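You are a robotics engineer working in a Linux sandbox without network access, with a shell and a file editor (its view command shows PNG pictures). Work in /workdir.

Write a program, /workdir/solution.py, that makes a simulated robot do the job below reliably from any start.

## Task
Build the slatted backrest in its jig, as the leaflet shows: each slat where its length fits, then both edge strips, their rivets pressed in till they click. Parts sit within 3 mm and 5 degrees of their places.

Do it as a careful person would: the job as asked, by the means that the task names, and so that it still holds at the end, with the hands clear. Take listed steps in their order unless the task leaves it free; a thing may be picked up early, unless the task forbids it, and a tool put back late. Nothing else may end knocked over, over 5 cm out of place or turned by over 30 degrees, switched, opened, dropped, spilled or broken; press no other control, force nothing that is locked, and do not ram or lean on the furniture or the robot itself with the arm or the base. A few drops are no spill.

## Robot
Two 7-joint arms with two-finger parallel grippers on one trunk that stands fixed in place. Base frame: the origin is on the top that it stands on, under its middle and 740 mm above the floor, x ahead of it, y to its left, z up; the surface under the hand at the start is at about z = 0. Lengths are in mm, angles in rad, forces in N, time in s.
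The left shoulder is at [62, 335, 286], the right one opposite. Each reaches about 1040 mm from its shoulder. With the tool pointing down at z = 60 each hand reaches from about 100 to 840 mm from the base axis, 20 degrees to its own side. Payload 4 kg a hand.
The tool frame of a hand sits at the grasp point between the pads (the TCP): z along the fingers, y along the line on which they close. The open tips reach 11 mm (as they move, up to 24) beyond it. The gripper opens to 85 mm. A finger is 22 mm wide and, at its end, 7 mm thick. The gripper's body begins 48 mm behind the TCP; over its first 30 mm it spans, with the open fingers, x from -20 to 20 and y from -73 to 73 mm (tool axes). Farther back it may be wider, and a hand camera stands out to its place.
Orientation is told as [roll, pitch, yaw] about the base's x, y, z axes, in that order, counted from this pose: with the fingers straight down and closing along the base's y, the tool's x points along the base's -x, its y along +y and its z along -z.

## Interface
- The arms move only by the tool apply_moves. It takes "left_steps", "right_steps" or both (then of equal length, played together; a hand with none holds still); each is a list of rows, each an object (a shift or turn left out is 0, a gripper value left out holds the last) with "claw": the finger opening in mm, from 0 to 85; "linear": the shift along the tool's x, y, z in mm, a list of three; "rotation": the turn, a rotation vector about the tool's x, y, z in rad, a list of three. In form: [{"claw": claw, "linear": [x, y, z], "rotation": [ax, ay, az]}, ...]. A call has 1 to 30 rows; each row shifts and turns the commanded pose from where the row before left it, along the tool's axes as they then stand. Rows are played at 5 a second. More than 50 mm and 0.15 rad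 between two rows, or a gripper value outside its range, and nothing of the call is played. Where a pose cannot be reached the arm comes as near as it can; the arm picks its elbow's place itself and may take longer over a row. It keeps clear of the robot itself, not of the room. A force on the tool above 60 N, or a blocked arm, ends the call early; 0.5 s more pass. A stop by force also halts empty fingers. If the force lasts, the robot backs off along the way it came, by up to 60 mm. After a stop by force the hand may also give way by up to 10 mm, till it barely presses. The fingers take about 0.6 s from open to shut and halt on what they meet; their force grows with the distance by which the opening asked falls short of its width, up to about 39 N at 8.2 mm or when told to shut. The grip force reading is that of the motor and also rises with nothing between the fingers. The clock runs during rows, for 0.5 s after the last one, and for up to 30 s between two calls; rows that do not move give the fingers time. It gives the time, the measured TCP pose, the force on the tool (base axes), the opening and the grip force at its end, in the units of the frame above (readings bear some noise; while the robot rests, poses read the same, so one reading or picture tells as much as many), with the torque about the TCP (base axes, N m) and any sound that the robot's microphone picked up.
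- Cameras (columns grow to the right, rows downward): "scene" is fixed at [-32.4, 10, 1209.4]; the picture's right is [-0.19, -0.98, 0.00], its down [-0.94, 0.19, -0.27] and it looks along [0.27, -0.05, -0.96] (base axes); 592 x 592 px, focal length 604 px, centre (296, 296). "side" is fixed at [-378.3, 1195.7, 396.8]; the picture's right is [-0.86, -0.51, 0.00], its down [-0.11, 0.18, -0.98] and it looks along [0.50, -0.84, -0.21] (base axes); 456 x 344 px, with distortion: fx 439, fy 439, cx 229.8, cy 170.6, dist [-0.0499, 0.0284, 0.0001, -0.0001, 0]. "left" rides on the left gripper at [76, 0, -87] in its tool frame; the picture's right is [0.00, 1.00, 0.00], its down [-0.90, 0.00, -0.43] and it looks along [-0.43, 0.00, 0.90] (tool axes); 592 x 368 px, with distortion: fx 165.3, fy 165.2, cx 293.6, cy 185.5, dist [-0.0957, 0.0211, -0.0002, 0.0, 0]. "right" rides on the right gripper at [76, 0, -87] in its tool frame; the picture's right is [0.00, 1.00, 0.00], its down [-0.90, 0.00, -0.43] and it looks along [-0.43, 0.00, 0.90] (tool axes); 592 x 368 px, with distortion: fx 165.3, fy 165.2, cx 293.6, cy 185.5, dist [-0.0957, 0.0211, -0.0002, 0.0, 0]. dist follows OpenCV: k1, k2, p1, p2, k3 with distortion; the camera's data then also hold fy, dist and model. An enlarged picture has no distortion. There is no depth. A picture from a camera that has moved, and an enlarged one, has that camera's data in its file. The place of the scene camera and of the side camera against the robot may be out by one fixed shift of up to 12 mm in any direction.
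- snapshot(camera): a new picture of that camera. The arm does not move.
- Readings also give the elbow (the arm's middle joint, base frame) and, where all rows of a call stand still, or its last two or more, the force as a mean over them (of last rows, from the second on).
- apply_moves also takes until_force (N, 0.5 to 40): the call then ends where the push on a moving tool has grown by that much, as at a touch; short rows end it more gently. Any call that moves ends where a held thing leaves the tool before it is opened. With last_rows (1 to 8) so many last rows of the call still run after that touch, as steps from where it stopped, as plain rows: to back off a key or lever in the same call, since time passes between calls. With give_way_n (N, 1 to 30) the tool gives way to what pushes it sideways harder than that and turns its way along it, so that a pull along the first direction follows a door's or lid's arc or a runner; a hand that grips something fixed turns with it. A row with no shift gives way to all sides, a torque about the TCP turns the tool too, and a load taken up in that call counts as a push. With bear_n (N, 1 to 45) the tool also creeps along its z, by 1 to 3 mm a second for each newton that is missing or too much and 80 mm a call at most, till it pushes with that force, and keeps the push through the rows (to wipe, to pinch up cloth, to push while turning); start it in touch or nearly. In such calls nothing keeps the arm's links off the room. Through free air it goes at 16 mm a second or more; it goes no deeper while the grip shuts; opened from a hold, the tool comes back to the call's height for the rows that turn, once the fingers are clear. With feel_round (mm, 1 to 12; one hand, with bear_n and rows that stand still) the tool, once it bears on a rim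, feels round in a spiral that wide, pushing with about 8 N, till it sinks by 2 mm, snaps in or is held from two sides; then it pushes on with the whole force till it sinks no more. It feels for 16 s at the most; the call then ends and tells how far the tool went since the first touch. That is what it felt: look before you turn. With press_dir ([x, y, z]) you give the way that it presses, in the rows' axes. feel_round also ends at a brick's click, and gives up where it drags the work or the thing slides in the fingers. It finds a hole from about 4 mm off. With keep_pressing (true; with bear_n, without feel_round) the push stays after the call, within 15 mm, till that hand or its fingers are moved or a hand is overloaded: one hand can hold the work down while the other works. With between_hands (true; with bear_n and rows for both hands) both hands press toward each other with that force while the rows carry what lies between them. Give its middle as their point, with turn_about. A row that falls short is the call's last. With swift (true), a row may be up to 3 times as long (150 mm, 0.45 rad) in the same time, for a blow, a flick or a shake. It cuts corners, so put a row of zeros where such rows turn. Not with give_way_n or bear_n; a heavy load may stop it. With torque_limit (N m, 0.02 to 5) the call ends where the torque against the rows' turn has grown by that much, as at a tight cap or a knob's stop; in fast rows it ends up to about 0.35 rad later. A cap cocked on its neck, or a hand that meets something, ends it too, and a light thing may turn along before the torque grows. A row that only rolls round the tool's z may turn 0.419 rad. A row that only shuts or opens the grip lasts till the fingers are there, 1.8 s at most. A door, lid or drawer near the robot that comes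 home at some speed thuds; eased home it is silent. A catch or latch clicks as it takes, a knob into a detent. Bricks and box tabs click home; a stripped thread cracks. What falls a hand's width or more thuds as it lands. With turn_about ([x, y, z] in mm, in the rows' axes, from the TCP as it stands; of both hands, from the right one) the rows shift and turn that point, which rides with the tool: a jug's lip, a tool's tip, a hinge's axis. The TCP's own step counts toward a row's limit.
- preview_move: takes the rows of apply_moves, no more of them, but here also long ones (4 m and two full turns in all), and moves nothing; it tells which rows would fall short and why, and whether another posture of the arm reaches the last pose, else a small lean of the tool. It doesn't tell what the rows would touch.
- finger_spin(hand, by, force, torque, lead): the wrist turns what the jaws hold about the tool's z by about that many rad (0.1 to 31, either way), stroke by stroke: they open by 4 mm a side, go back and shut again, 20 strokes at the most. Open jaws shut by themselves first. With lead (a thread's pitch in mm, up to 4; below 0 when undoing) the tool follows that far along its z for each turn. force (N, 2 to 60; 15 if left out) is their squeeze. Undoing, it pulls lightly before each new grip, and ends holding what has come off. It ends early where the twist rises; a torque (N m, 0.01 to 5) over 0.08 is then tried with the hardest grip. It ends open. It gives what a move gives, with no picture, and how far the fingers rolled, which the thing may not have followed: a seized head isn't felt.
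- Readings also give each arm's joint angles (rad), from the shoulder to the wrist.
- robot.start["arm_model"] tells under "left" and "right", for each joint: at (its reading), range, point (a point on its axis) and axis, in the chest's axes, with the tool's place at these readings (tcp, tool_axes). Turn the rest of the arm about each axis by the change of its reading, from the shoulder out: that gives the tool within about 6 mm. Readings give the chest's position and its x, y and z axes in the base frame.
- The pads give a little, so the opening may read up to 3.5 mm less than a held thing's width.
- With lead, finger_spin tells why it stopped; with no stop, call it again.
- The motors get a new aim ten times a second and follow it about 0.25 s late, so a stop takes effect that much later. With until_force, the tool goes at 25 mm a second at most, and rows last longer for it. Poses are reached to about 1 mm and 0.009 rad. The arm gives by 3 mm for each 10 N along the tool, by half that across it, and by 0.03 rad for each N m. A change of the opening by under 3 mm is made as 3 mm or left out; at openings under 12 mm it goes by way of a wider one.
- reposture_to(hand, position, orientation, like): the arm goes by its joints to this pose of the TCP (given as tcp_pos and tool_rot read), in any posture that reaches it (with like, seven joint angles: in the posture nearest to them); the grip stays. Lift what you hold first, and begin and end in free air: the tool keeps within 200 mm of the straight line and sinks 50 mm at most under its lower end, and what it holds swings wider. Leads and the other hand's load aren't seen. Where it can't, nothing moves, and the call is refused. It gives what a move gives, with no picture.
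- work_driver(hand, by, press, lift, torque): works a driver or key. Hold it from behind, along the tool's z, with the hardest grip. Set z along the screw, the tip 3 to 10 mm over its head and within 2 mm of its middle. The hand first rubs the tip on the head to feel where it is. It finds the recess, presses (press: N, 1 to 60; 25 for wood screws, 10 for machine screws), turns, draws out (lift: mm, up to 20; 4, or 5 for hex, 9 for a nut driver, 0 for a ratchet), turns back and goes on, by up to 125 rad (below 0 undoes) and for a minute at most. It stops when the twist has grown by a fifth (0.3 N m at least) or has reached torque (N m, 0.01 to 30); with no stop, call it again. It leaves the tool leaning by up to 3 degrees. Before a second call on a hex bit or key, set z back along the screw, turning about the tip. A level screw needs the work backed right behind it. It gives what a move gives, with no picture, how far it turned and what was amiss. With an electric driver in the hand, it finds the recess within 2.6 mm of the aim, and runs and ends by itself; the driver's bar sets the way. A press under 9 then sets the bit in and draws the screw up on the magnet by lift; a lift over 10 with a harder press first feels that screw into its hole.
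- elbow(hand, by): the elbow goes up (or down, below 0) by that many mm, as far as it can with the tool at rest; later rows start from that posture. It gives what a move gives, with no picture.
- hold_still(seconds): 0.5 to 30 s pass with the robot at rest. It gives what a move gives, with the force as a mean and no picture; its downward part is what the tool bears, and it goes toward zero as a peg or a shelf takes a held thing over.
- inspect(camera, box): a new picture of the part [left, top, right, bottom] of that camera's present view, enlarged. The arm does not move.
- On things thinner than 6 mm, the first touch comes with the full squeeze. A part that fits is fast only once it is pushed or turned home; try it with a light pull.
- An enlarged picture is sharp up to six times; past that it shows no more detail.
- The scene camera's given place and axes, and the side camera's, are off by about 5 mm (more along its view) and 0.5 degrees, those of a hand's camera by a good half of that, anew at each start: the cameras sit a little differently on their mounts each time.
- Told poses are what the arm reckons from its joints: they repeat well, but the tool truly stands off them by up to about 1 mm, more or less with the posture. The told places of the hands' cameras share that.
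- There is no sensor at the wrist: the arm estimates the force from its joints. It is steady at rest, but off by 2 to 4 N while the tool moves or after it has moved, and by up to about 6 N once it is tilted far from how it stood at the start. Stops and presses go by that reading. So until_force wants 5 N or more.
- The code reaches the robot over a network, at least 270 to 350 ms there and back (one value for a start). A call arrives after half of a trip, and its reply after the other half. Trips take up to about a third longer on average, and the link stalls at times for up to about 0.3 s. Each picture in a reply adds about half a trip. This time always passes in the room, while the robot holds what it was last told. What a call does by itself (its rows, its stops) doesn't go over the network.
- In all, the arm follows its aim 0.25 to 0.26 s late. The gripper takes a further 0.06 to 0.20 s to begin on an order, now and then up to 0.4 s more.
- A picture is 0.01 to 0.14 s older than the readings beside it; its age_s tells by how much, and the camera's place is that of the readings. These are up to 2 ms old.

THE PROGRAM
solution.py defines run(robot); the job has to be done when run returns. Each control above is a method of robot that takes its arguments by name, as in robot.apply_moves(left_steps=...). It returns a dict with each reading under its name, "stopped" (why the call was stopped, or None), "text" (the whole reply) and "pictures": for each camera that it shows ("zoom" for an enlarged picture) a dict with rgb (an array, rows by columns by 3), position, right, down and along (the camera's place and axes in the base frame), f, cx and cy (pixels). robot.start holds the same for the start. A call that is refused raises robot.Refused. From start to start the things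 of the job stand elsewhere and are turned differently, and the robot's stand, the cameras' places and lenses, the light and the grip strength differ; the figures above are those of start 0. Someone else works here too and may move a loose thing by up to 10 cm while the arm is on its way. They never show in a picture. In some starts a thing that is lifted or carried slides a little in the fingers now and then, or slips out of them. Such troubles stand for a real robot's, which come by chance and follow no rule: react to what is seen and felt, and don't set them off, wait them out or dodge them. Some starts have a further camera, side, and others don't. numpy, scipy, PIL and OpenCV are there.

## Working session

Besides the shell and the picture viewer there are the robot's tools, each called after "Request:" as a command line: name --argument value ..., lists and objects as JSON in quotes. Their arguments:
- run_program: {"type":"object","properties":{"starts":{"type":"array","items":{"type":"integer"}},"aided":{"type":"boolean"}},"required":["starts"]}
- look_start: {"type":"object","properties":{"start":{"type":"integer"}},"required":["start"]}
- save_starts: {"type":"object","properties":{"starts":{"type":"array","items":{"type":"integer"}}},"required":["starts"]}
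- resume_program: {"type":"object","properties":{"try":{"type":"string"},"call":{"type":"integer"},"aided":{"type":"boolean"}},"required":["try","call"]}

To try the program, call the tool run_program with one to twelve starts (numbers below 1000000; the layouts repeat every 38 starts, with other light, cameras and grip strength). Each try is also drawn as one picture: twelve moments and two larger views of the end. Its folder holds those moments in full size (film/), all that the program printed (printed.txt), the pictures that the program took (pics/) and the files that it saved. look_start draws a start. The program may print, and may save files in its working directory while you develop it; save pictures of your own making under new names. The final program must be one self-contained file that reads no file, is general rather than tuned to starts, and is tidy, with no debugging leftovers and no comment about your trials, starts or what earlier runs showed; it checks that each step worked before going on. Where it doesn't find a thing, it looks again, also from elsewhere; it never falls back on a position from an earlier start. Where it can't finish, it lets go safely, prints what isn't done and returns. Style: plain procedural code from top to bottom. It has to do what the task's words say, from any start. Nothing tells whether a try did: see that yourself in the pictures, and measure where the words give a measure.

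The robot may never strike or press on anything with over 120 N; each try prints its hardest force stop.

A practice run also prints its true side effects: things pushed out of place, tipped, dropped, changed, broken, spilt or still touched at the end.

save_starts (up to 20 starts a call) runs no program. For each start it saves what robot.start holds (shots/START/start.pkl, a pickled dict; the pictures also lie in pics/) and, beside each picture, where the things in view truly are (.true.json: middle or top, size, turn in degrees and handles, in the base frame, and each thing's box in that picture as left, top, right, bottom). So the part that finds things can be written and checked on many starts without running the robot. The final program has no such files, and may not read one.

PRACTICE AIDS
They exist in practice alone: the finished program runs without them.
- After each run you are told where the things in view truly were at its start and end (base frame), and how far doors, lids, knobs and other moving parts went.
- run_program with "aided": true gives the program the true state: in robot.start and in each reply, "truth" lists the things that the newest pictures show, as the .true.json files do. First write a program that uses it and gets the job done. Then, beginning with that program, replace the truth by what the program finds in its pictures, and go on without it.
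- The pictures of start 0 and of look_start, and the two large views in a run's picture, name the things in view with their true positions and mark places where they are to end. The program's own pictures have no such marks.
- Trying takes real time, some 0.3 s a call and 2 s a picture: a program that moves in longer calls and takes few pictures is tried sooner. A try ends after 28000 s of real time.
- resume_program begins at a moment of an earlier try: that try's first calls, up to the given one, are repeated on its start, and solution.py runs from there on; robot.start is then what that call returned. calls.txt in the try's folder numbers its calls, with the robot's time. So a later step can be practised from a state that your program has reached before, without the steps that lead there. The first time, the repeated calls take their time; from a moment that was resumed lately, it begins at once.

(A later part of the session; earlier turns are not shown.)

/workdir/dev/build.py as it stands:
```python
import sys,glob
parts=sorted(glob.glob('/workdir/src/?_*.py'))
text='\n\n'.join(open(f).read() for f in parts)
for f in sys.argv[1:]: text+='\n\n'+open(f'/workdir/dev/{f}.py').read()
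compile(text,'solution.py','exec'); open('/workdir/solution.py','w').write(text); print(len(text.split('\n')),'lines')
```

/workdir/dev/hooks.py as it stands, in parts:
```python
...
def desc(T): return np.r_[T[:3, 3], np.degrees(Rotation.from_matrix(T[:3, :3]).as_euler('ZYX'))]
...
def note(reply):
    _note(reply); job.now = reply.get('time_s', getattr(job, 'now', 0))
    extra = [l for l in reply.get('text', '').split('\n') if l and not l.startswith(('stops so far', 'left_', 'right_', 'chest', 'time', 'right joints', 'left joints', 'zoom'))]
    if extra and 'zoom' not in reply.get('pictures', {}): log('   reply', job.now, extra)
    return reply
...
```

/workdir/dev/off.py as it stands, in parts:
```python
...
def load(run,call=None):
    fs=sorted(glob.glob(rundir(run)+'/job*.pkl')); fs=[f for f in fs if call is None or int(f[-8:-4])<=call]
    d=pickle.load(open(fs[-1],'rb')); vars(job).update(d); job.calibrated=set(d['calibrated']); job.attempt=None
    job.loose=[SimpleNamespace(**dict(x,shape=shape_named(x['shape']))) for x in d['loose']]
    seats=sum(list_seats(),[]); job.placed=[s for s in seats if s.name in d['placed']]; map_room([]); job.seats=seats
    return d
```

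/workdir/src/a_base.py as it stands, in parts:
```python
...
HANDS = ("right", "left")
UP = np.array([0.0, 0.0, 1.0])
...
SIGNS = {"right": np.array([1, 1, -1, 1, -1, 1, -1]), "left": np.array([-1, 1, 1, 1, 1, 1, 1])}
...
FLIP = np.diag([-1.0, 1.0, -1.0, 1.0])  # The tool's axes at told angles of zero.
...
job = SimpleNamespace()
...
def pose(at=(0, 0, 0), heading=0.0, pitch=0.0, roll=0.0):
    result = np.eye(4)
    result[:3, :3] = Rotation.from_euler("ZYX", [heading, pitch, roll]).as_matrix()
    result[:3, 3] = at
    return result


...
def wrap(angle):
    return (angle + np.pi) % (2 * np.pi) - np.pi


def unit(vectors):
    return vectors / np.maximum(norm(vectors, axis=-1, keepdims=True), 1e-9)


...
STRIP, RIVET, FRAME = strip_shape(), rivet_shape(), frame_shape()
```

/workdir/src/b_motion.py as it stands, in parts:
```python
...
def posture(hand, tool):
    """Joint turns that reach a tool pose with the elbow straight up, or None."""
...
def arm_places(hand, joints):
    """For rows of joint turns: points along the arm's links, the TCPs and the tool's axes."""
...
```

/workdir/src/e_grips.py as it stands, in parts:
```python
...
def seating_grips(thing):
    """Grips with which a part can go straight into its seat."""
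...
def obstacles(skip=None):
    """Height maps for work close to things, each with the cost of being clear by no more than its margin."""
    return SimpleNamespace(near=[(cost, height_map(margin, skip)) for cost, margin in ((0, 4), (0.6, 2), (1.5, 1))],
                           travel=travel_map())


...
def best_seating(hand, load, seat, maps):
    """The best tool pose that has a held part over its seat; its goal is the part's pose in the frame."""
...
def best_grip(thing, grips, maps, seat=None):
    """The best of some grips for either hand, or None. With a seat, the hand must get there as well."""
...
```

View /workdir/view/a.png

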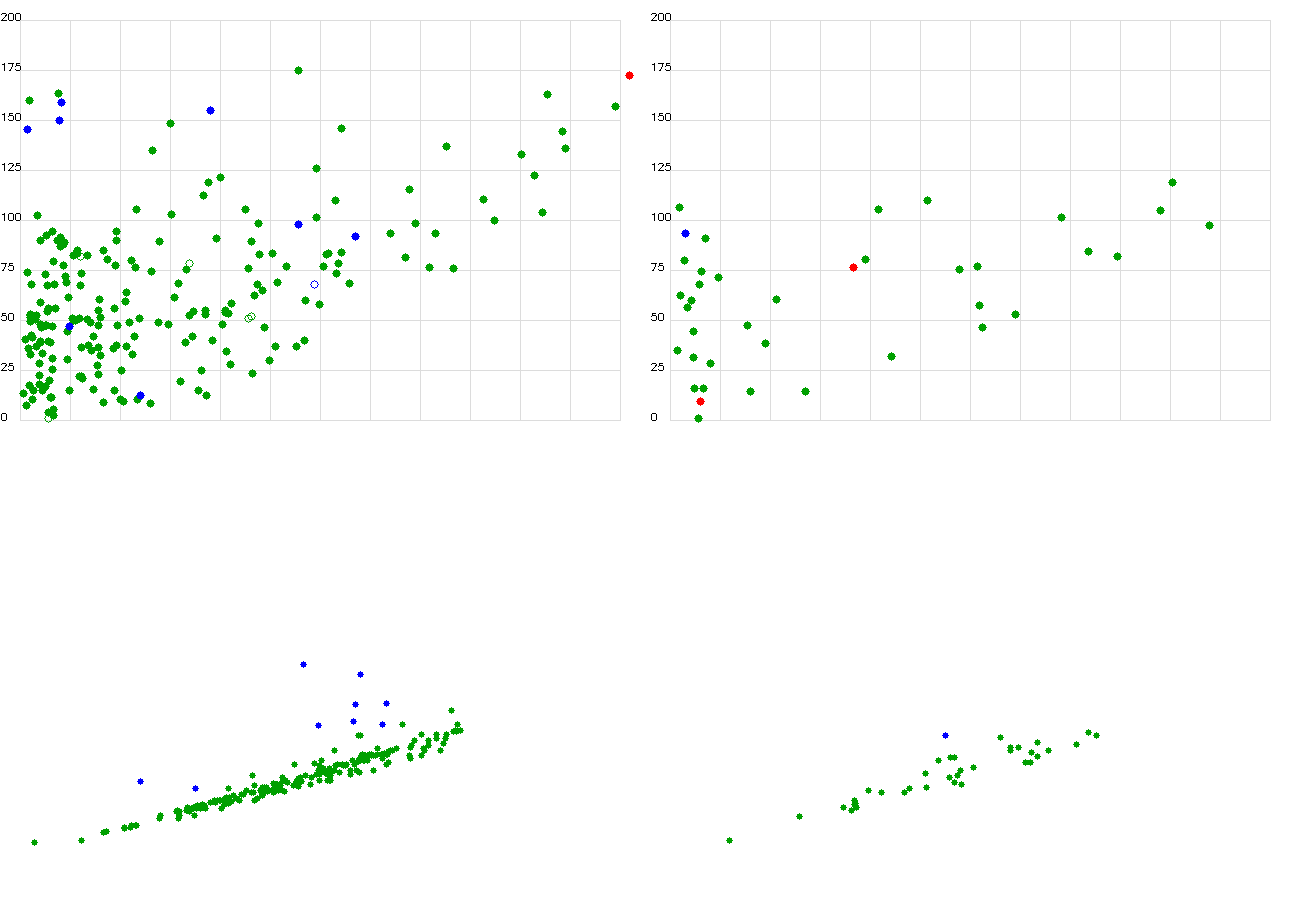

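```bash
cd /workdir; cat > /tmp/a.py <<'E'
exec(open('/workdir/dev/off.py').read())
M=pickle.load(open(sorted(glob.glob('runs/*/moves.pkl'))[-1],'rb'))
ang=lambda u,v: np.degrees(np.arccos(np.clip((u*v).sum(-1),-1,1)))
for i,m in enumerate(M):
    J1=m['J1'] if m['ok'] else m['J']
    _,tcp,ax=arm_places('left',np.linspace(m['J0'],J1,41)); dq=abs(J1-m['J0']).max(); ld=int(3<m['w']<12)
    c='R' if not m['ok'] else 'D' if m['t']>3.6*dq+1.2 and m['t']>2.2 else 'a'
    tilt=ang(ax[:,:,2],-UP); up=ax[:,2,:]
    if c!='a' or (ld and i<22): print(i,c,ld,m['J0'][[0,2,3,4,5,6]],J1[[0,2,3,4,5,6]],f"t {m['t']-3.6*dq:.1f} off {abs(m['J']-J1).max():.1f} z {tcp[0,2]:.0f} {tcp[-1,2]:.0f} {tcp[:,2].min():.0f} {tcp[:,2].max():.0f} tilt {tilt[0]:.0f} {tilt[-1]:.0f} {tilt.max():.0f} up {ang(up[0],up[-1]):.0f} {ang(up[0],up).max():.0f}")
E
python /tmp/a.py
```

```text
0 a 1 [-1.12 -0.04  2.39  0.02  0.43  0.2 ] [-0.53  0.09  1.8   0.    1.36 -0.05] t 0.5 off 0.1 z 90 330 90 330 tilt 0 0 1 up 0 1
1 a 1 [-0.53  0.09  1.8   0.    1.36 -0.05] [ 0.91 -0.01  2.33 -0.7   1.62 -0.89] t 0.0 off 0.0 z 330 336 305 336 tilt 0 52 52 up 52 52
2 a 1 [ 0.91 -0.01  2.33 -0.7   1.62 -0.89] [-0.93 -0.09  1.87  0.35  1.73  0.61] t -0.4 off 0.1 z 336 330 303 336 tilt 52 39 52 up 17 20
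3 a 1 [-0.93 -0.09  1.87  0.35  1.73  0.61] [-0.41  0.04  1.53  0.13  1.35  2.75] t -0.5 off 0.0 z 330 318 309 330 tilt 39 8 39 up 36 37
4 a 1 [-0.41  0.04  1.53  0.13  1.35  2.75] [-0.03  0.05  2.31 -1.28  0.5   1.88] t 1.1 off 0.1 z 318 319 299 323 tilt 8 50 50 up 55 55
5 a 1 [-0.03  0.05  2.31 -1.28  0.5   1.88] [ 0.04  0.15  2.25 -1.    1.15  2.06] t 0.9 off 0.1 z 319 301 299 319 tilt 50 50 50 up 13 13
6 a 1 [ 0.04  0.15  2.25 -1.    1.15  2.06] [-0.93 -0.01  1.26  0.4   1.9   0.41] t 1.1 off 0.0 z 301 323 271 323 tilt 50 40 50 up 90 90
7 a 1 [-0.93 -0.01  1.26  0.4   1.9   0.41] [-0.85 -0.09  1.96  0.38  0.92  1.93] t 0.1 off 0.1 z 323 312 307 323 tilt 40 25 40 up 15 20
8 a 1 [-0.85 -0.09  1.96  0.38  0.92  1.93] [ 0.57 -0.    2.15  0.35  0.96  2.16] t -0.2 off 0.0 z 312 326 312 327 tilt 25 27 27 up 3 3
9 a 1 [ 0.57 -0.    2.15  0.35  0.96  2.16] [ 1.02  0.    2.17 -1.39  0.57  1.7 ] t 0.3 off 0.0 z 326 367 299 367 tilt 27 57 57 up 84 84
10 D 1 [ 1.02  0.    2.17 -1.39  0.57  1.7 ] [ 0.72 -0.01  1.   -0.02  1.71  2.67] t 2.3 off 0.0 z 367 362 354 386 tilt 57 5 57 up 52 52
11 a 1 [ 0.72 -0.01  1.   -0.02  1.71  2.67] [0.14 0.01 1.34 0.79 1.59 1.47] t 0.3 off 0.0 z 362 370 342 370 tilt 5 48 48 up 52 52
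12 a 1 [0.14 0.01 1.34 0.79 1.59 1.47] [-0.81 -0.04  2.1  -0.02  1.13  2.75] t 0.7 off 0.1 z 370 290 290 370 tilt 48 6 48 up 43 43
13 a 1 [-0.81 -0.04  2.1  -0.02  1.13  2.75] [ 1.28  0.05  1.88 -0.53  1.42  2.34] t -0.1 off 0.1 z 290 311 288 311 tilt 6 33 33 up 38 38
14 R 1 [ 1.28  0.05  1.88 -0.53  1.42  2.34] [-0.61  0.    2.34  0.41  1.54  1.11] t -6.8 off 0.0 z 311 298 295 311 tilt 33 25 33 up 57 57
15 a 1 [ 1.28  0.05  1.88 -0.53  1.42  2.34] [ 0.15 -0.04  2.28  0.82  1.13  1.19] t 1.2 off 0.0 z 311 282 246 311 tilt 33 41 41 up 74 74
16 a 1 [ 0.15 -0.04  2.28  0.82  1.13  1.19] [ 0.89  0.04  1.78 -0.05  1.33  0.86] t 0.5 off 0.0 z 282 282 265 282 tilt 41 8 41 up 38 38
17 a 1 [ 0.89  0.04  1.78 -0.05  1.33  0.86] [-0.91 -0.03  1.86  0.05  1.69 -0.75] t -0.6 off 0.1 z 282 365 282 365 tilt 8 13 13 up 19 19
18 R 1 [-0.91 -0.03  1.86  0.05  1.69 -0.75] [-1.67  0.    1.98  0.48  1.68 -2.27] t -5.5 off 0.0 z 365 365 358 365 tilt 13 35 35 up 43 43
19 a 1 [-0.91 -0.03  1.86  0.05  1.69 -0.75] [ 0.01  0.09  2.   -0.48  1.91 -0.49] t 0.7 off 0.1 z 365 372 348 372 tilt 13 57 57 up 51 51
20 a 1 [ 0.01  0.09  2.   -0.48  1.91 -0.49] [-1.77 -0.04  1.9   0.58  1.33 -1.54] t -0.5 off 0.0 z 372 327 292 372 tilt 57 32 57 up 88 88
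21 a 1 [-1.77 -0.04  1.9   0.58  1.33 -1.54] [-0.07  0.26  1.89  0.34  1.26 -1.35] t 0.5 off 0.3 z 327 320 320 327 tilt 32 18 32 up 15 15
160 D 0 [-0.38  0.05  1.91 -0.3   1.63  2.48] [ 0.22 -0.01  2.11 -0.17  1.57  2.33] t 2.7 off 0.0 z 315 317 315 321 tilt 32 16 32 up 16 16
161 D 0 [ 0.22 -0.01  2.11 -0.17  1.57  2.33] [-1.59 -0.02  2.1   0.93  1.22  1.02] t 1.3 off 0.0 z 317 331 297 331 tilt 16 49 49 up 65 65
214 D 0 [-0.49 -0.04  2.04  0.55  1.62  0.79] [ 1.19  0.08  2.33 -0.77  1.47 -0.62] t 2.8 off 0.1 z 313 297 259 313 tilt 48 57 57 up 14 14
224 D 0 [ 0.89  0.28  2.08 -0.38  1.72 -0.7 ] [ 0.02 -0.53  1.79 -0.07  1.16 -0.13] t 1.4 off 0.5 z 330 330 301 330 tilt 42 11 42 up 53 53
225 D 0 [ 0.02 -0.53  1.79 -0.07  1.16 -0.13] [ 1.43  0.08  2.04 -0.34  1.82 -0.77] t 5.7 off 0.1 z 330 362 320 362 tilt 11 37 37 up 48 48
232 D 0 [-0.78 -0.38  2.07  0.56  1.84  0.7 ] [ 0.57  0.1   2.19 -0.95  1.16 -1.13] t 2.2 off 0.1 z 376 297 266 376 tilt 53 48 53 up 11 22
239 D 0 [ 0.58  0.09  1.83 -0.12  0.74  0.77] [ 1.07  0.02  2.3   1.52 -0.84 -0.93] t 4.2 off 0.0 z 316 283 283 333 tilt 27 58 59 up 40 40
240 D 0 [ 1.07  0.02  2.3   1.52 -0.84 -0.93] [ 0.65 -0.09  1.93  0.04  0.66  0.52] t 2.3 off 0.1 z 283 287 283 317 tilt 58 26 58 up 42 42
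252 R 0 [ 0.16 -0.04  2.33  1.11  0.89 -1.81] [-1.92  0.    1.93  0.89  1.44 -2.11] t -7.5 off 0.0 z 316 351 316 351 tilt 49 53 53 up 4 4
253 D 0 [ 0.16 -0.04  2.33  1.11  0.89 -1.81] [ 0.52  0.34  1.81 -0.05  1.29 -0.14] t 1.9 off 0.3 z 316 321 294 321 tilt 49 4 49 up 48 48
```

```bash
cd /workdir; cat > dev/x4.py <<'E'
def run(robot):
    vars(job).update(robot=robot, arm={hand: SimpleNamespace(load=None) for hand in HANDS}, clicks=0)
    note(robot.start); note(robot.hold_still(seconds=0.5))
    h = 'left'; arm = job.arm[h]
    def P(r): return pose(r[:3], *np.radians(r[3:]))
    def go(J, tag):
        _, tcp, ax = arm_places(h, J[None]); T = np.eye(4); T[:3, :3] = ax[0]; T[:3, 3] = tcp[0]
        t, J0 = job.now, arm.joints
        try: a = note(robot.reposture_to(hand=h, position=T[:3, 3].tolist(), like=(SIGNS[h] * J).tolist(), orientation=Rotation.from_matrix((T @ FLIP)[:3, :3]).as_euler("xyz").tolist()))
        except robot.Refused: print(tag, 'REFUSED', desc(T).round()); return False
        print(tag, 'ok', desc(T).round(), f'{job.now - t - 3.6 * abs(arm.joints - J0).max():.1f} off {abs(arm.joints - J).max():.2f}', arm.opening, a['stopped']); return True
    J0 = posture(h, P([166, 87, 90, -79, 0, 180])); J1 = posture(h, P([445, 225, 66, -60, -34, 180]))
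    for s in (0.9, 0.8, 0.7, 0.6, 0.5, 0.4, 0.3):
        if go(J0 + s * (J1 - J0), f'0->{s}'): break
    for s2 in np.arange(s + 0.1, 1.01, 0.1): go(J0 + s2 * (J1 - J0), f'->{s2:.1f}')
    for s in (0, 0.2, 0.3, 0.4, 0.5, 0.6, 0.7):
        if go(J0 + s * (J1 - J0), f'1->{s}'): break
    go(J0, 'home')
E
python dev/build.py hooks x4
```

```text
1932 lines
```

Request:
resume_program --try "022_start9" --call 389

```text
start 9: the program ran to its end; ended at 723 s after 9 calls; force stops 0; side effects: br rivet2 is still touched; picture: runs/028_start9/film.png
truly, at the start (base frame, mm): back slat middle [173.0, 197.0, 14.0], turned 1.0 degrees; back slat middle [372.0, 262.0, 14.0], turned 5.0 degrees; back slat middle [409.0, 327.0, 14.0], turned 3.0 degrees; back slat middle [363.0, 372.0, 14.0], turned 0.0 degrees; back slat middle [356.0, -290.0, 14.0], turned 0.0 degrees; back slat middle [402.0, -337.0, 14.0], turned 0.0 degrees; back slat middle [398.0, -386.0, 14.0], turned -3.0 degrees; edge strip middle [395.0, 421.0, 4.0], turned -89.0 degrees; edge strip middle [338.0, -475.0, 4.0], turned -90.0 degrees; push rivet middle [318.0, -527.0, 8.0], turned -107.0 degrees; push rivet middle [351.0, -268.0, 8.0], turned -107.0 degrees; push rivet middle [282.0, -204.0, 10.0], turned -92.0 degrees; push rivet middle [516.0, -248.0, 8.0], turned -100.0 degrees; leaflet middle [664.0, -81.0, 133.0], turned -91.0 degrees; backrest frame middle [361.0, -15.0, 19.0], turned -90.0 degrees
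truly, at the end (base frame, mm): back slat middle [362.0, -15.0, 30.0], turned 90.0 degrees; back slat middle [278.0, -15.0, 30.0], turned -90.0 degrees; back slat middle [418.0, -15.0, 30.0], turned 90.0 degrees; back slat middle [334.0, -15.0, 30.0], turned 90.0 degrees; back slat middle [446.0, -15.0, 30.0], turned -90.0 degrees; back slat middle [306.0, -15.0, 30.0], turned -90.0 degrees; back slat middle [390.0, -15.0, 30.0], turned -90.0 degrees; edge strip middle [362.0, 109.0, 28.0], turned -100.0 degrees; edge strip middle [361.0, -141.0, 28.0], turned -80.0 degrees; push rivet middle [318.0, -527.0, 8.0], turned -107.0 degrees; push rivet middle [351.0, -268.0, 8.0], turned -107.0 degrees; push rivet middle [165.0, 90.0, 65.0], turned -50.0 degrees; push rivet middle [473.0, -122.0, 30.0], turned 83.0 degrees; backrest frame middle [362.0, -15.0, 19.0], turned -90.0 degrees
0->0.9 REFUSED [ 451.  206.   66.  -63.  -31. -176.]
0->0.8 ok [ 450.  186.   67.  -65.  -27. -172.] 2.6 off 0.02 6.1 None
->0.9 ok [ 451.  206.   66.  -63.  -31. -176.] 0.9 off 0.05 6.1 None
->1.0 ok [445. 225.  66. -60. -34. 180.] 1.1 off 0.01 6.1 None
1->0 REFUSED [166.  87.  90. -79.   0. 180.]
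1->0.2 REFUSED [ 278.   91.   80.  -74.   -7. -173.]
1->0.3 ok [ 325.  100.   78.  -73.  -10. -171.] 3.6 off 0.01 6.1 None
home ok [166.  87.  90. -79.   0. 180.] 0.7 off 0.03 6.1 None
```

```bash
cd /workdir; python - <<'E'
t=open('dev/x4.py').read()
t=t[:t.index("    for s in (0.9")]+'''    for name, d in (('azimuth', [0.5, 0, 0, 0, 0, 0, 0]), ('lift', [0, -0.1, 0, 0, 0, 0, 0]), ('lift more', [0, -0.4, 0, 0, 0, 0, 0]), ('spin', [0, 0, 0, 0, 0, 0, 1.5]), ('spin-', [0, 0, 0, 0, 0, 0, -1.5])):
        go(J0 + d, name + ' start')
        if go(J1 + d, name): go(J0 + d, name + ' back')
'''
t=t.replace("print(tag, 'ok', desc","if 'start' not in tag: print(tag, 'ok', desc").replace("a['stopped']); return True","a['stopped'])\n        return True")
open('dev/x4.py','w').write(t)
E
python dev/build.py hooks x4
```

```text
1930 lines
```

Request:
resume_program --try "022_start9" --call 389

```text
start 9: the program ran to its end; ended at 727 s after 11 calls; force stops 0; side effects: br rivet2 is still touched; picture: runs/029_start9/film.png
truly, at the start (base frame, mm): back slat middle [173.0, 197.0, 14.0], turned 1.0 degrees; back slat middle [372.0, 262.0, 14.0], turned 5.0 degrees; back slat middle [409.0, 327.0, 14.0], turned 3.0 degrees; back slat middle [363.0, 372.0, 14.0], turned 0.0 degrees; back slat middle [356.0, -290.0, 14.0], turned 0.0 degrees; back slat middle [402.0, -337.0, 14.0], turned 0.0 degrees; back slat middle [398.0, -386.0, 14.0], turned -3.0 degrees; edge strip middle [395.0, 421.0, 4.0], turned -89.0 degrees; edge strip middle [338.0, -475.0, 4.0], turned -90.0 degrees; push rivet middle [318.0, -527.0, 8.0], turned -107.0 degrees; push rivet middle [351.0, -268.0, 8.0], turned -107.0 degrees; push rivet middle [282.0, -204.0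, 10.0], turned -92.0 degrees; push rivet middle [516.0, -248.0, 8.0], turned -100.0 degrees; leaflet middle [664.0, -81.0, 133.0], turned -91.0 degrees; backrest frame middle [361.0, -15.0, 19.0], turned -90.0 degrees
truly, at the end (base frame, mm): back slat middle [362.0, -15.0, 30.0], turned 90.0 degrees; back slat middle [278.0, -15.0, 30.0], turned -90.0 degrees; back slat middle [418.0, -15.0, 30.0], turned 90.0 degrees; back slat middle [334.0, -15.0, 30.0], turned 90.0 degrees; back slat middle [446.0, -15.0, 30.0], turned -90.0 degrees; back slat middle [306.0, -15.0, 30.0], turned -90.0 degrees; back slat middle [390.0, -15.0, 30.0], turned -90.0 degrees; edge strip middle [362.0, 109.0, 28.0], turned -100.0 degrees; edge strip middle [361.0, -141.0, 28.0], turned -80.0 degrees; push rivet middle [318.0, -527.0, 8.0], turned -107.0 degrees; push rivet middle [351.0, -268.0, 8.0], turned -107.0 degrees; push rivet middle [163.0, 87.0, 65.0], turned 36.0 degrees; push rivet middle [473.0, -122.0, 30.0], turned 83.0 degrees; backrest frame middle [362.0, -15.0, 19.0], turned -90.0 degrees
azimuth REFUSED [448. 422.  66. -31. -34. 180.]
lift REFUSED [ 465.  228.  104.  -64.  -36. -173.]
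lift more REFUSED [ 501.  233.  226.  -77.  -39. -152.]
spin REFUSED [ 445.  225.   66. -147.   -2. -146.]
spin- REFUSED [445. 225.  66.  27.  -2. 146.]
```

```bash
cd /workdir; cat > /tmp/a.py <<'E'
exec(open('/workdir/dev/off.py').read())
M=pickle.load(open(sorted(glob.glob('runs/*/moves.pkl'))[-1],'rb'))
for i,m in enumerate(M):
    ld=int(3<m['w']<12)
    if m['stopped']: print('stop',m['J0'],m['J1'],m['J'],(m['J1']-m['J0'])/(m['J']-m['J0']))
    if min(m['J0'][5],m['J'][5])<0.3: print(i,ld,m['ok'],m['J0'][3:],m['J'][3:],round(m['t']-3.6*abs(m['J1']-m['J0']).max(),1))
E
python /tmp/a.py; grep -h "left the tool" runs/0[12]*/log.txt | wc -l
```

```text
34 1 True [ 1.5  -0.08  1.68 -2.73] [ 2.23 -1.22  0.26 -1.87] 1.0
35 1 True [ 2.24 -1.21  0.26 -1.87] [ 1.43 -0.81  1.71 -1.  ] 0.3
stop [-1.5   0.16 -0.02  1.93  0.56  1.74  0.73] [-1.44  0.09  0.    1.98  0.49  1.69  0.74] [ 0.08  0.15  0.    1.85 -0.6   1.78  2.31] [ 0.04  4.8   1.14 -0.53  0.06 -1.37  0.  ]
157 0 True [ 1.53 -0.41  1.25  1.57] [ 2.32  1.24 -0.22  2.17] 1.1
158 0 True [ 2.31  1.29 -0.22  2.13] [2.12 0.29 0.76 2.27] 0.3
239 0 True [ 1.83 -0.12  0.74  0.77] [ 2.3   1.52 -0.82 -0.94] 4.2
240 0 True [ 2.3   1.52 -0.84 -0.93] [1.94 0.02 0.66 0.54] 2.3
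12
```

```bash
cd /workdir; cat > /tmp/a.py <<'E'
exec(open('/workdir/dev/off.py').read())
M=pickle.load(open(sorted(glob.glob('runs/*/moves.pkl'))[-1],'rb'))
def fk(J,h='left'):
    _,tcp,ax=arm_places(h,np.array([J],float)); T=np.eye(4); T[:3,:3]=ax[0]; T[:3,3]=tcp[0]; return T
m=[m for m in M if m['stopped']][0]
A,S,B=fk(m['J0']),fk(m['J1']),fk(m['J'])
print(desc(A),desc(S),desc(B),m['t']); print('dir actual',unit(S[:3,3]-A[:3,3]),norm(S[:3,3]-A[:3,3]),'line',unit(B[:3,3]-A[:3,3]),norm(B[:3,3]-A[:3,3]),'joint',unit(fk(m['J0']+0.05*(m['J']-m['J0']))[:3,3]-A[:3,3]))
rv=lambda X,Y: Rotation.from_matrix(Y[:3,:3]@X[:3,:3].T).as_rotvec()
print(rv(A,S),rv(A,B),rv(A,fk(m['J0']+0.05*(m['J']-m['J0']))))
E
python /tmp/a.py; grep -h -B4 -A1 "left the tool" runs/02[12]*/log.txt | grep -v "^ look\|  fit\|  part" | sed 's/array//g; s/  */ /g' | cut -c1-170
```

```text
[ 230.57  173.05  344.5  -138.13   49.86  173.5 ] [ 223.68  198.44  332.56 -132.72   44.21  173.85] [ 261.75  173.73  370.84 -121.06  -49.12  174.34] 1.8999999999999773
dir actual [-0.24  0.88 -0.41] 28.893359417123232 line [0.76 0.02 0.65] 40.82654346806122 joint [-0.21  0.89 -0.39]
[-0.07  0.07  0.09] [-1.35  1.09  0.22] [0.03 0.1  0.06]
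== slat 5 pic 80 call 212 t 349.5
took slat4 left cost 0.2/0.2 [368.55 360.4 45.18 -0.06 0. 180. ] open 33 width 20.0 38.1 t 369.9
 plan left [([333., -28., 109., -90., 0., 180.]), ([333., -28., 84., -90., 0., 180.])] 0.2
 reply 371.9 ['stopped (left hand): the held thing left the tool; the commanded pose is now the measured one']
!! travel Setback: the part slipped out of the fingers pic 82 t 371.9
--
== strip 2 pic 158 call 438 t 632.8
 plan left [([316., 398., 340., 12., 0., 180.]), ([431., 429., 62., 12., 0., 180.])] 0.9
took strip left cost 0.2/0.2 [430.69 428.59 26.76 12.14 0. 180. ] open 37 width 23.6 38.4 t 653.2
 reply 660.1 ['stopped (left hand): the held thing left the tool; the commanded pose is now the measured one']
!! travel Setback: the part slipped out of the fingers pic 160 t 660.1
--
== slat 7 pic 104 call 277 t 426.2
took slat6 left cost 0.2/0.2 [474.02 274.13 45.17 0.39 0. 180. ] open 33 width 20.0 41.8 t 439.7
 plan left [([397., 285., 130., -8., 0., 180.]), ([ 277., -27., 84., -90., 0., -180.])] 0.3
 reply 451.5 ['stopped (left hand): the held thing left the tool; the commanded pose is now the measured one']
!! travel Setback: the part slipped out of the fingers pic 106 t 451.5
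--
 misfit [0.36 1.01] [ 0.09 -0.14 0.39 0.09 -0.25 -0. ]
== strip 1 pic 122 call 332 t 500.2
 reply 519.6 ['stopped in row 3 (right hand): the held thing left the tool; the commanded pose is now the measured one']
!! take Setback: the part slipped out of the fingers pic 124 t 519.6
--
examined strip [165.52 79.24 0.3 90.44 0. 0. ] 0.87/1.00 cpu 0.7
 reply 843.7 ['stopped in row 3 (left hand): the held thing left the tool; the commanded pose is now the measured one']
!! take Setback: the part slipped out of the fingers pic 218 t 843.7
--
 misfit [1.3 9.01] [-0.17 1.05 8.09 -0.14 0.43 -0.19]
!!!! strip 1 the part does not go into its seat pic 496 t 1611.8
 plan right [([ 220., -119., 90., -37., 0., 180.]), ([ 130., 55., 65., -60., 6., -180.])] 0.2
 reply 1631.5 ['stopped in row 8 (right hand): the held thing left the tool; the commanded pose is now the measured one']
!! set_down Setback: the part slipped out of the fingers pic 496 t 1631.5
--
 misfit [0.26 1.26] [ 0.02 -0.06 0.55 0.1 0.36 0.06]
== slat 2 pic 26 call 67 t 143.2
 reply 160.4 ['stopped in row 3 (right hand): the held thing left the tool; the commanded pose is now the measured one']
!! take Setback: the part slipped out of the fingers pic 28 t 160.4
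--
 misfit [0.43 1.34] [ 0.15 -0.28 0.77 0.07 0.27 0.01]
== slat 3 pic 36 call 91 t 195.3
 misfit [510.88 -16.03] [-386.75 56.55 -16.03 90.02 0. 0. ]
 reply 214.4 ['stopped in row 3 (right hand): the held thing left the tool; the commanded pose is now the measured one']
!! take Setback: the part slipped out of the fingers pic 38 t 214.4
--
 plan left [([420., 482., 338., 0., 0., 180.]), ([422., 321., 62., 4., 0., 180.])] 0.2
took slat4 left cost 0.2/0.2 [422.15 320.9 45.18 3.84 0. 180. ] open 33 width 20.0 42.0 t 311.6
 plan left [([327., 5., 90., 39., 0., 180.]), ([333., -3., 84., 90., 0., 180.])] 0.1
 reply 317.5 ['stopped (left hand): the held thing left the tool; the commanded pose is now the measured one']
!! travel Setback: the part slipped out of the fingers pic 62 t 317.5
```

```bash
cd /workdir; python - <<'E'
t=open('dev/x4.py').read()
t=t[:t.index("    for name, d in")]+'''    d = np.array([0.3, -0.4, 0, 0, 0, 0, 0]); J0, J1 = J0 + d, J1 + d
    go(J0, 'start')
    for s in (0.35, 0.5, 0.65, 0.8, 0.5, 0.2, 0.5, 1, 0.5, 0): go(J0 + s * (J1 - J0), f'{s}')
    B = np.array([-0.2, 0.2, 0, 2.3, 0, 0.5, 0])
    for name, a, b in (('flex', [0, 0, 0, 0, 0, 0, 0], [0, 0, 0, 0, 0, -1, 0]), ('twist', [0, 0, 0, 0, -0.75, 0, 0], [0, 0, 0, 0, 0.75, 0, 0]), ('twist big', [0, 0, 0, 0, 0, 0, 1], [0, 0, 0, 0, 2.5, 0, -1.5]),
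                       ('neg twist', [0, 0, 0, 0, 0, -1, 0], [0, 0, 0, 0, 1.4, -1, 0]), ('swing', [-0.7, 0, 0, -0.3, 0, 0.5, 0], [1.0, 0, 0, -0.3, 0, 0.5, 0]), ('both', [0, 0, 0, 0, 0, 0, 0], [0, 0, 0, 0, 1.5, -1, 0])):
        if not go(B + a, name + ' start'): go(B + [0, 0, 0, 0, 0, -0.5, 0], 'start'); go(B + a, name + ' start')
        go(B + b, name)
'''
t=t.replace("off {abs(arm.joints - J).max():.2f}","off {abs(arm.joints - J).max():.2f} dq {abs(arm.joints - J0).max():.2f}")
open('dev/x4.py','w').write(t)
E
python dev/build.py hooks x4
```

```text
1935 lines
```

Request:
resume_program --try "022_start9" --call 389

```text
start 9: the program ran to its end; ended at 795 s after 24 calls; force stops 0; side effects: none; picture: runs/030_start9/film.png
truly, at the start (base frame, mm): back slat middle [173.0, 197.0, 14.0], turned 1.0 degrees; back slat middle [372.0, 262.0, 14.0], turned 5.0 degrees; back slat middle [409.0, 327.0, 14.0], turned 3.0 degrees; back slat middle [363.0, 372.0, 14.0], turned 0.0 degrees; back slat middle [356.0, -290.0, 14.0], turned 0.0 degrees; back slat middle [402.0, -337.0, 14.0], turned 0.0 degrees; back slat middle [398.0, -386.0, 14.0], turned -3.0 degrees; edge strip middle [395.0, 421.0, 4.0], turned -89.0 degrees; edge strip middle [338.0, -475.0, 4.0], turned -90.0 degrees; push rivet middle [318.0, -527.0, 8.0], turned -107.0 degrees; push rivet middle [351.0, -268.0, 8.0], turned -107.0 degrees; push rivet middle [282.0, -204.0, 10.0], turned -92.0 degrees; push rivet middle [516.0, -248.0, 8.0], turned -100.0 degrees; leaflet middle [664.0, -81.0, 133.0], turned -91.0 degrees; backrest frame middle [361.0, -15.0, 19.0], turned -90.0 degrees
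truly, at the end (base frame, mm): back slat middle [362.0, -15.0, 30.0], turned 90.0 degrees; back slat middle [278.0, -15.0, 30.0], turned -90.0 degrees; back slat middle [418.0, -15.0, 30.0], turned 90.0 degrees; back slat middle [334.0, -15.0, 30.0], turned 90.0 degrees; back slat middle [446.0, -15.0, 30.0], turned -90.0 degrees; back slat middle [306.0, -15.0, 30.0], turned -90.0 degrees; back slat middle [390.0, -15.0, 30.0], turned -90.0 degrees; edge strip middle [362.0, 109.0, 28.0], turned -100.0 degrees; edge strip middle [361.0, -141.0, 28.0], turned -80.0 degrees; push rivet middle [318.0, -527.0, 8.0], turned -107.0 degrees; push rivet middle [351.0, -268.0, 8.0], turned -107.0 degrees; push rivet middle [497.0, 236.0, 6.0], turned -160.0 degrees; push rivet middle [473.0, -122.0, 30.0], turned 83.0 degrees; backrest frame middle [362.0, -15.0, 19.0], turned -90.0 degrees; leaflet middle [664.0, -81.0, 133.0], turned -91.0 degrees
0.35 ok [ 449.  180.  235.  -60.  -31. -156.] 1.0 off 0.22 dq 0.45 6.1 None
0.5 ok [ 494.  227.  243.  -61.  -34. -151.] 1.7 off 0.32 dq 0.09 0.0 stopped (left hand): the held thing left the tool; the commanded pose is now the measured one
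0.65 ok [ 520.  274.  246.  -61.  -35. -148.] 0.7 off 0.03 dq 0.52 0.0 None
0.8 ok [ 528.  317.  241.  -62.  -37. -148.] 1.2 off 0.06 dq 0.20 0.0 None
0.5 ok [ 494.  227.  243.  -61.  -34. -151.] 0.8 off 0.07 dq 0.39 0.0 None
0.2 ok [ 384.  135.  222.  -60.  -28. -163.] 0.5 off 0.26 dq 0.56 0.0 None
0.5 ok [ 494.  227.  243.  -61.  -34. -151.] 1.2 off 0.09 dq 0.40 0.0 None
1 ok [ 510.  368.  226.  -60.  -39. -152.] 0.5 off 0.03 dq 0.82 0.0 None
0.5 ok [ 494.  227.  243.  -61.  -34. -151.] 0.3 off 0.05 dq 0.79 0.0 None
0 ok [ 269.   87.  209.  -63.  -22. -175.] 0.8 off 0.08 dq 0.71 0.0 None
flex ok [602. 220. 317. -11. -65. 180.] 0.4 off 0.03 dq 1.00 0.0 None
twist ok [ 420.  360.  164.  -48.   -0. -156.] 0.0 off 0.02 dq 1.49 0.0 None
twist big ok [ 597.  312.  300.  -73.  -17. -120.] -0.4 off 0.06 dq 2.43 0.0 None
neg twist ok [ 476.   96.  244. -112.  -28. -138.] 0.2 off 0.02 dq 1.38 0.0 None
swing ok [283. 559. 204.  46.   3. 180.] -0.5 off 0.02 dq 1.65 0.0 None
both ok [ 464.   97.  235. -117.  -25. -139.] 1.2 off 0.03 dq 1.47 0.0 None
```

```bash
cd /workdir; cat > /tmp/a.py <<'E'
exec(open('/workdir/dev/off.py').read())
import multiprocessing as mp
old=posture
def make(lim):
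    def p(hand,tool):
        J=old(hand,tool)
        if J is None or lim is None: return J
        if J[5]<0: J[4:]=wrap(J[4]+np.pi),-J[5],wrap(J[6]+np.pi)
        return J if abs(J[4])<lim and J[5]>0.15 and abs(J[6])<2.85 else None
    return p
def one(a):
    global posture
    run,lim=a; posture=make(lim); load(run); job.setbacks=[]; job.loose=[]; job.placed=job.seats[:9]; job.calibrated=[h for h in HANDS if h in job.calibrated]; maps=obstacles(); rng=np.random.default_rng(0); r=[]
    f=job.frame[:3,3]
    for k in range(30):
        t=SimpleNamespace(shape=RIVET,pose=pose([rng.uniform(250,520),f[1]-rng.uniform(250,450),7.9],rng.uniform(-np.pi,np.pi),rng.choice([-0.05,0.3])))
        g=best_grip(t,seating_grips(t),maps,job.seats[9+k%4]); r.append(g is not None and g.total<6)
    ld=SimpleNamespace(shape=RIVET,pose=inv(seating_grips(t)[-3].tool)@t.pose)
    return run,lim,np.mean(r).round(2),[[ (lambda s: s and round(s.total,1))(best_seating(h,ld,s,maps)) for h in job.calibrated] for s in job.seats[9:]]
with mp.Pool(8) as P:
    for r in P.map(one,[(r,l) for r in ('022_start9','022_start13','022_start27') for l in (None,1.6,2.0,2.6)]): print(str(r).replace('np.float64',''))
E
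nproc; time python /tmp/a.py
```

```text
2
('022_start9', None, (0.37), [[(0.3), (0.3)], [(0.2), (0.6)], [(0.3), (0.2)], [(0.6), (0.2)]])
('022_start9', 1.6, (0.3), [[(0.3), (0.3)], [(0.2), (0.6)], [(0.3), (0.2)], [(0.6), (0.2)]])
('022_start9', 2.0, (0.3), [[(0.3), (0.3)], [(0.2), (0.5)], [(0.3), (0.2)], [(0.5), (0.2)]])
('022_start9', 2.6, (0.33), [[(0.3), (0.3)], [(0.2), (0.5)], [(0.3), (0.2)], [(0.5), (0.2)]])
('022_start13', None, (0.43), [[(0.2), (0.3)], [(0.3), (0.5)], [(0.3), (0.3)], [(0.4), (0.1)]])
('022_start13', 1.6, (0.4), [[(0.2), (0.3)], [(0.3), (0.6)], [(0.3), (0.3)], [(0.4), (0.1)]])
('022_start13', 2.0, (0.4), [[(0.2), (0.3)], [(0.3), (0.5)], [(0.3), (0.3)], [(0.4), (0.1)]])
('022_start13', 2.6, (0.4), [[(0.2), (0.3)], [(0.3), (0.2)], [(0.3), (0.3)], [(0.4), (0.1)]])
('022_start27', None, (0.53), [[(0.3)], [(0.0)], [(0.3)], [(0.5)]])
('022_start27', 1.6, (0.4), [[(0.3)], [(0.0)], [(0.3)], [(0.5)]])
('022_start27', 2.0, (0.43), [[(0.3)], [(0.0)], [(0.3)], [(0.5)]])
('022_start27', 2.6, (0.47), [[(0.3)], [(0.0)], [(0.3)], [(0.5)]])
real	0m5.425s
user	0m9.767s
sys	0m0.518s
```

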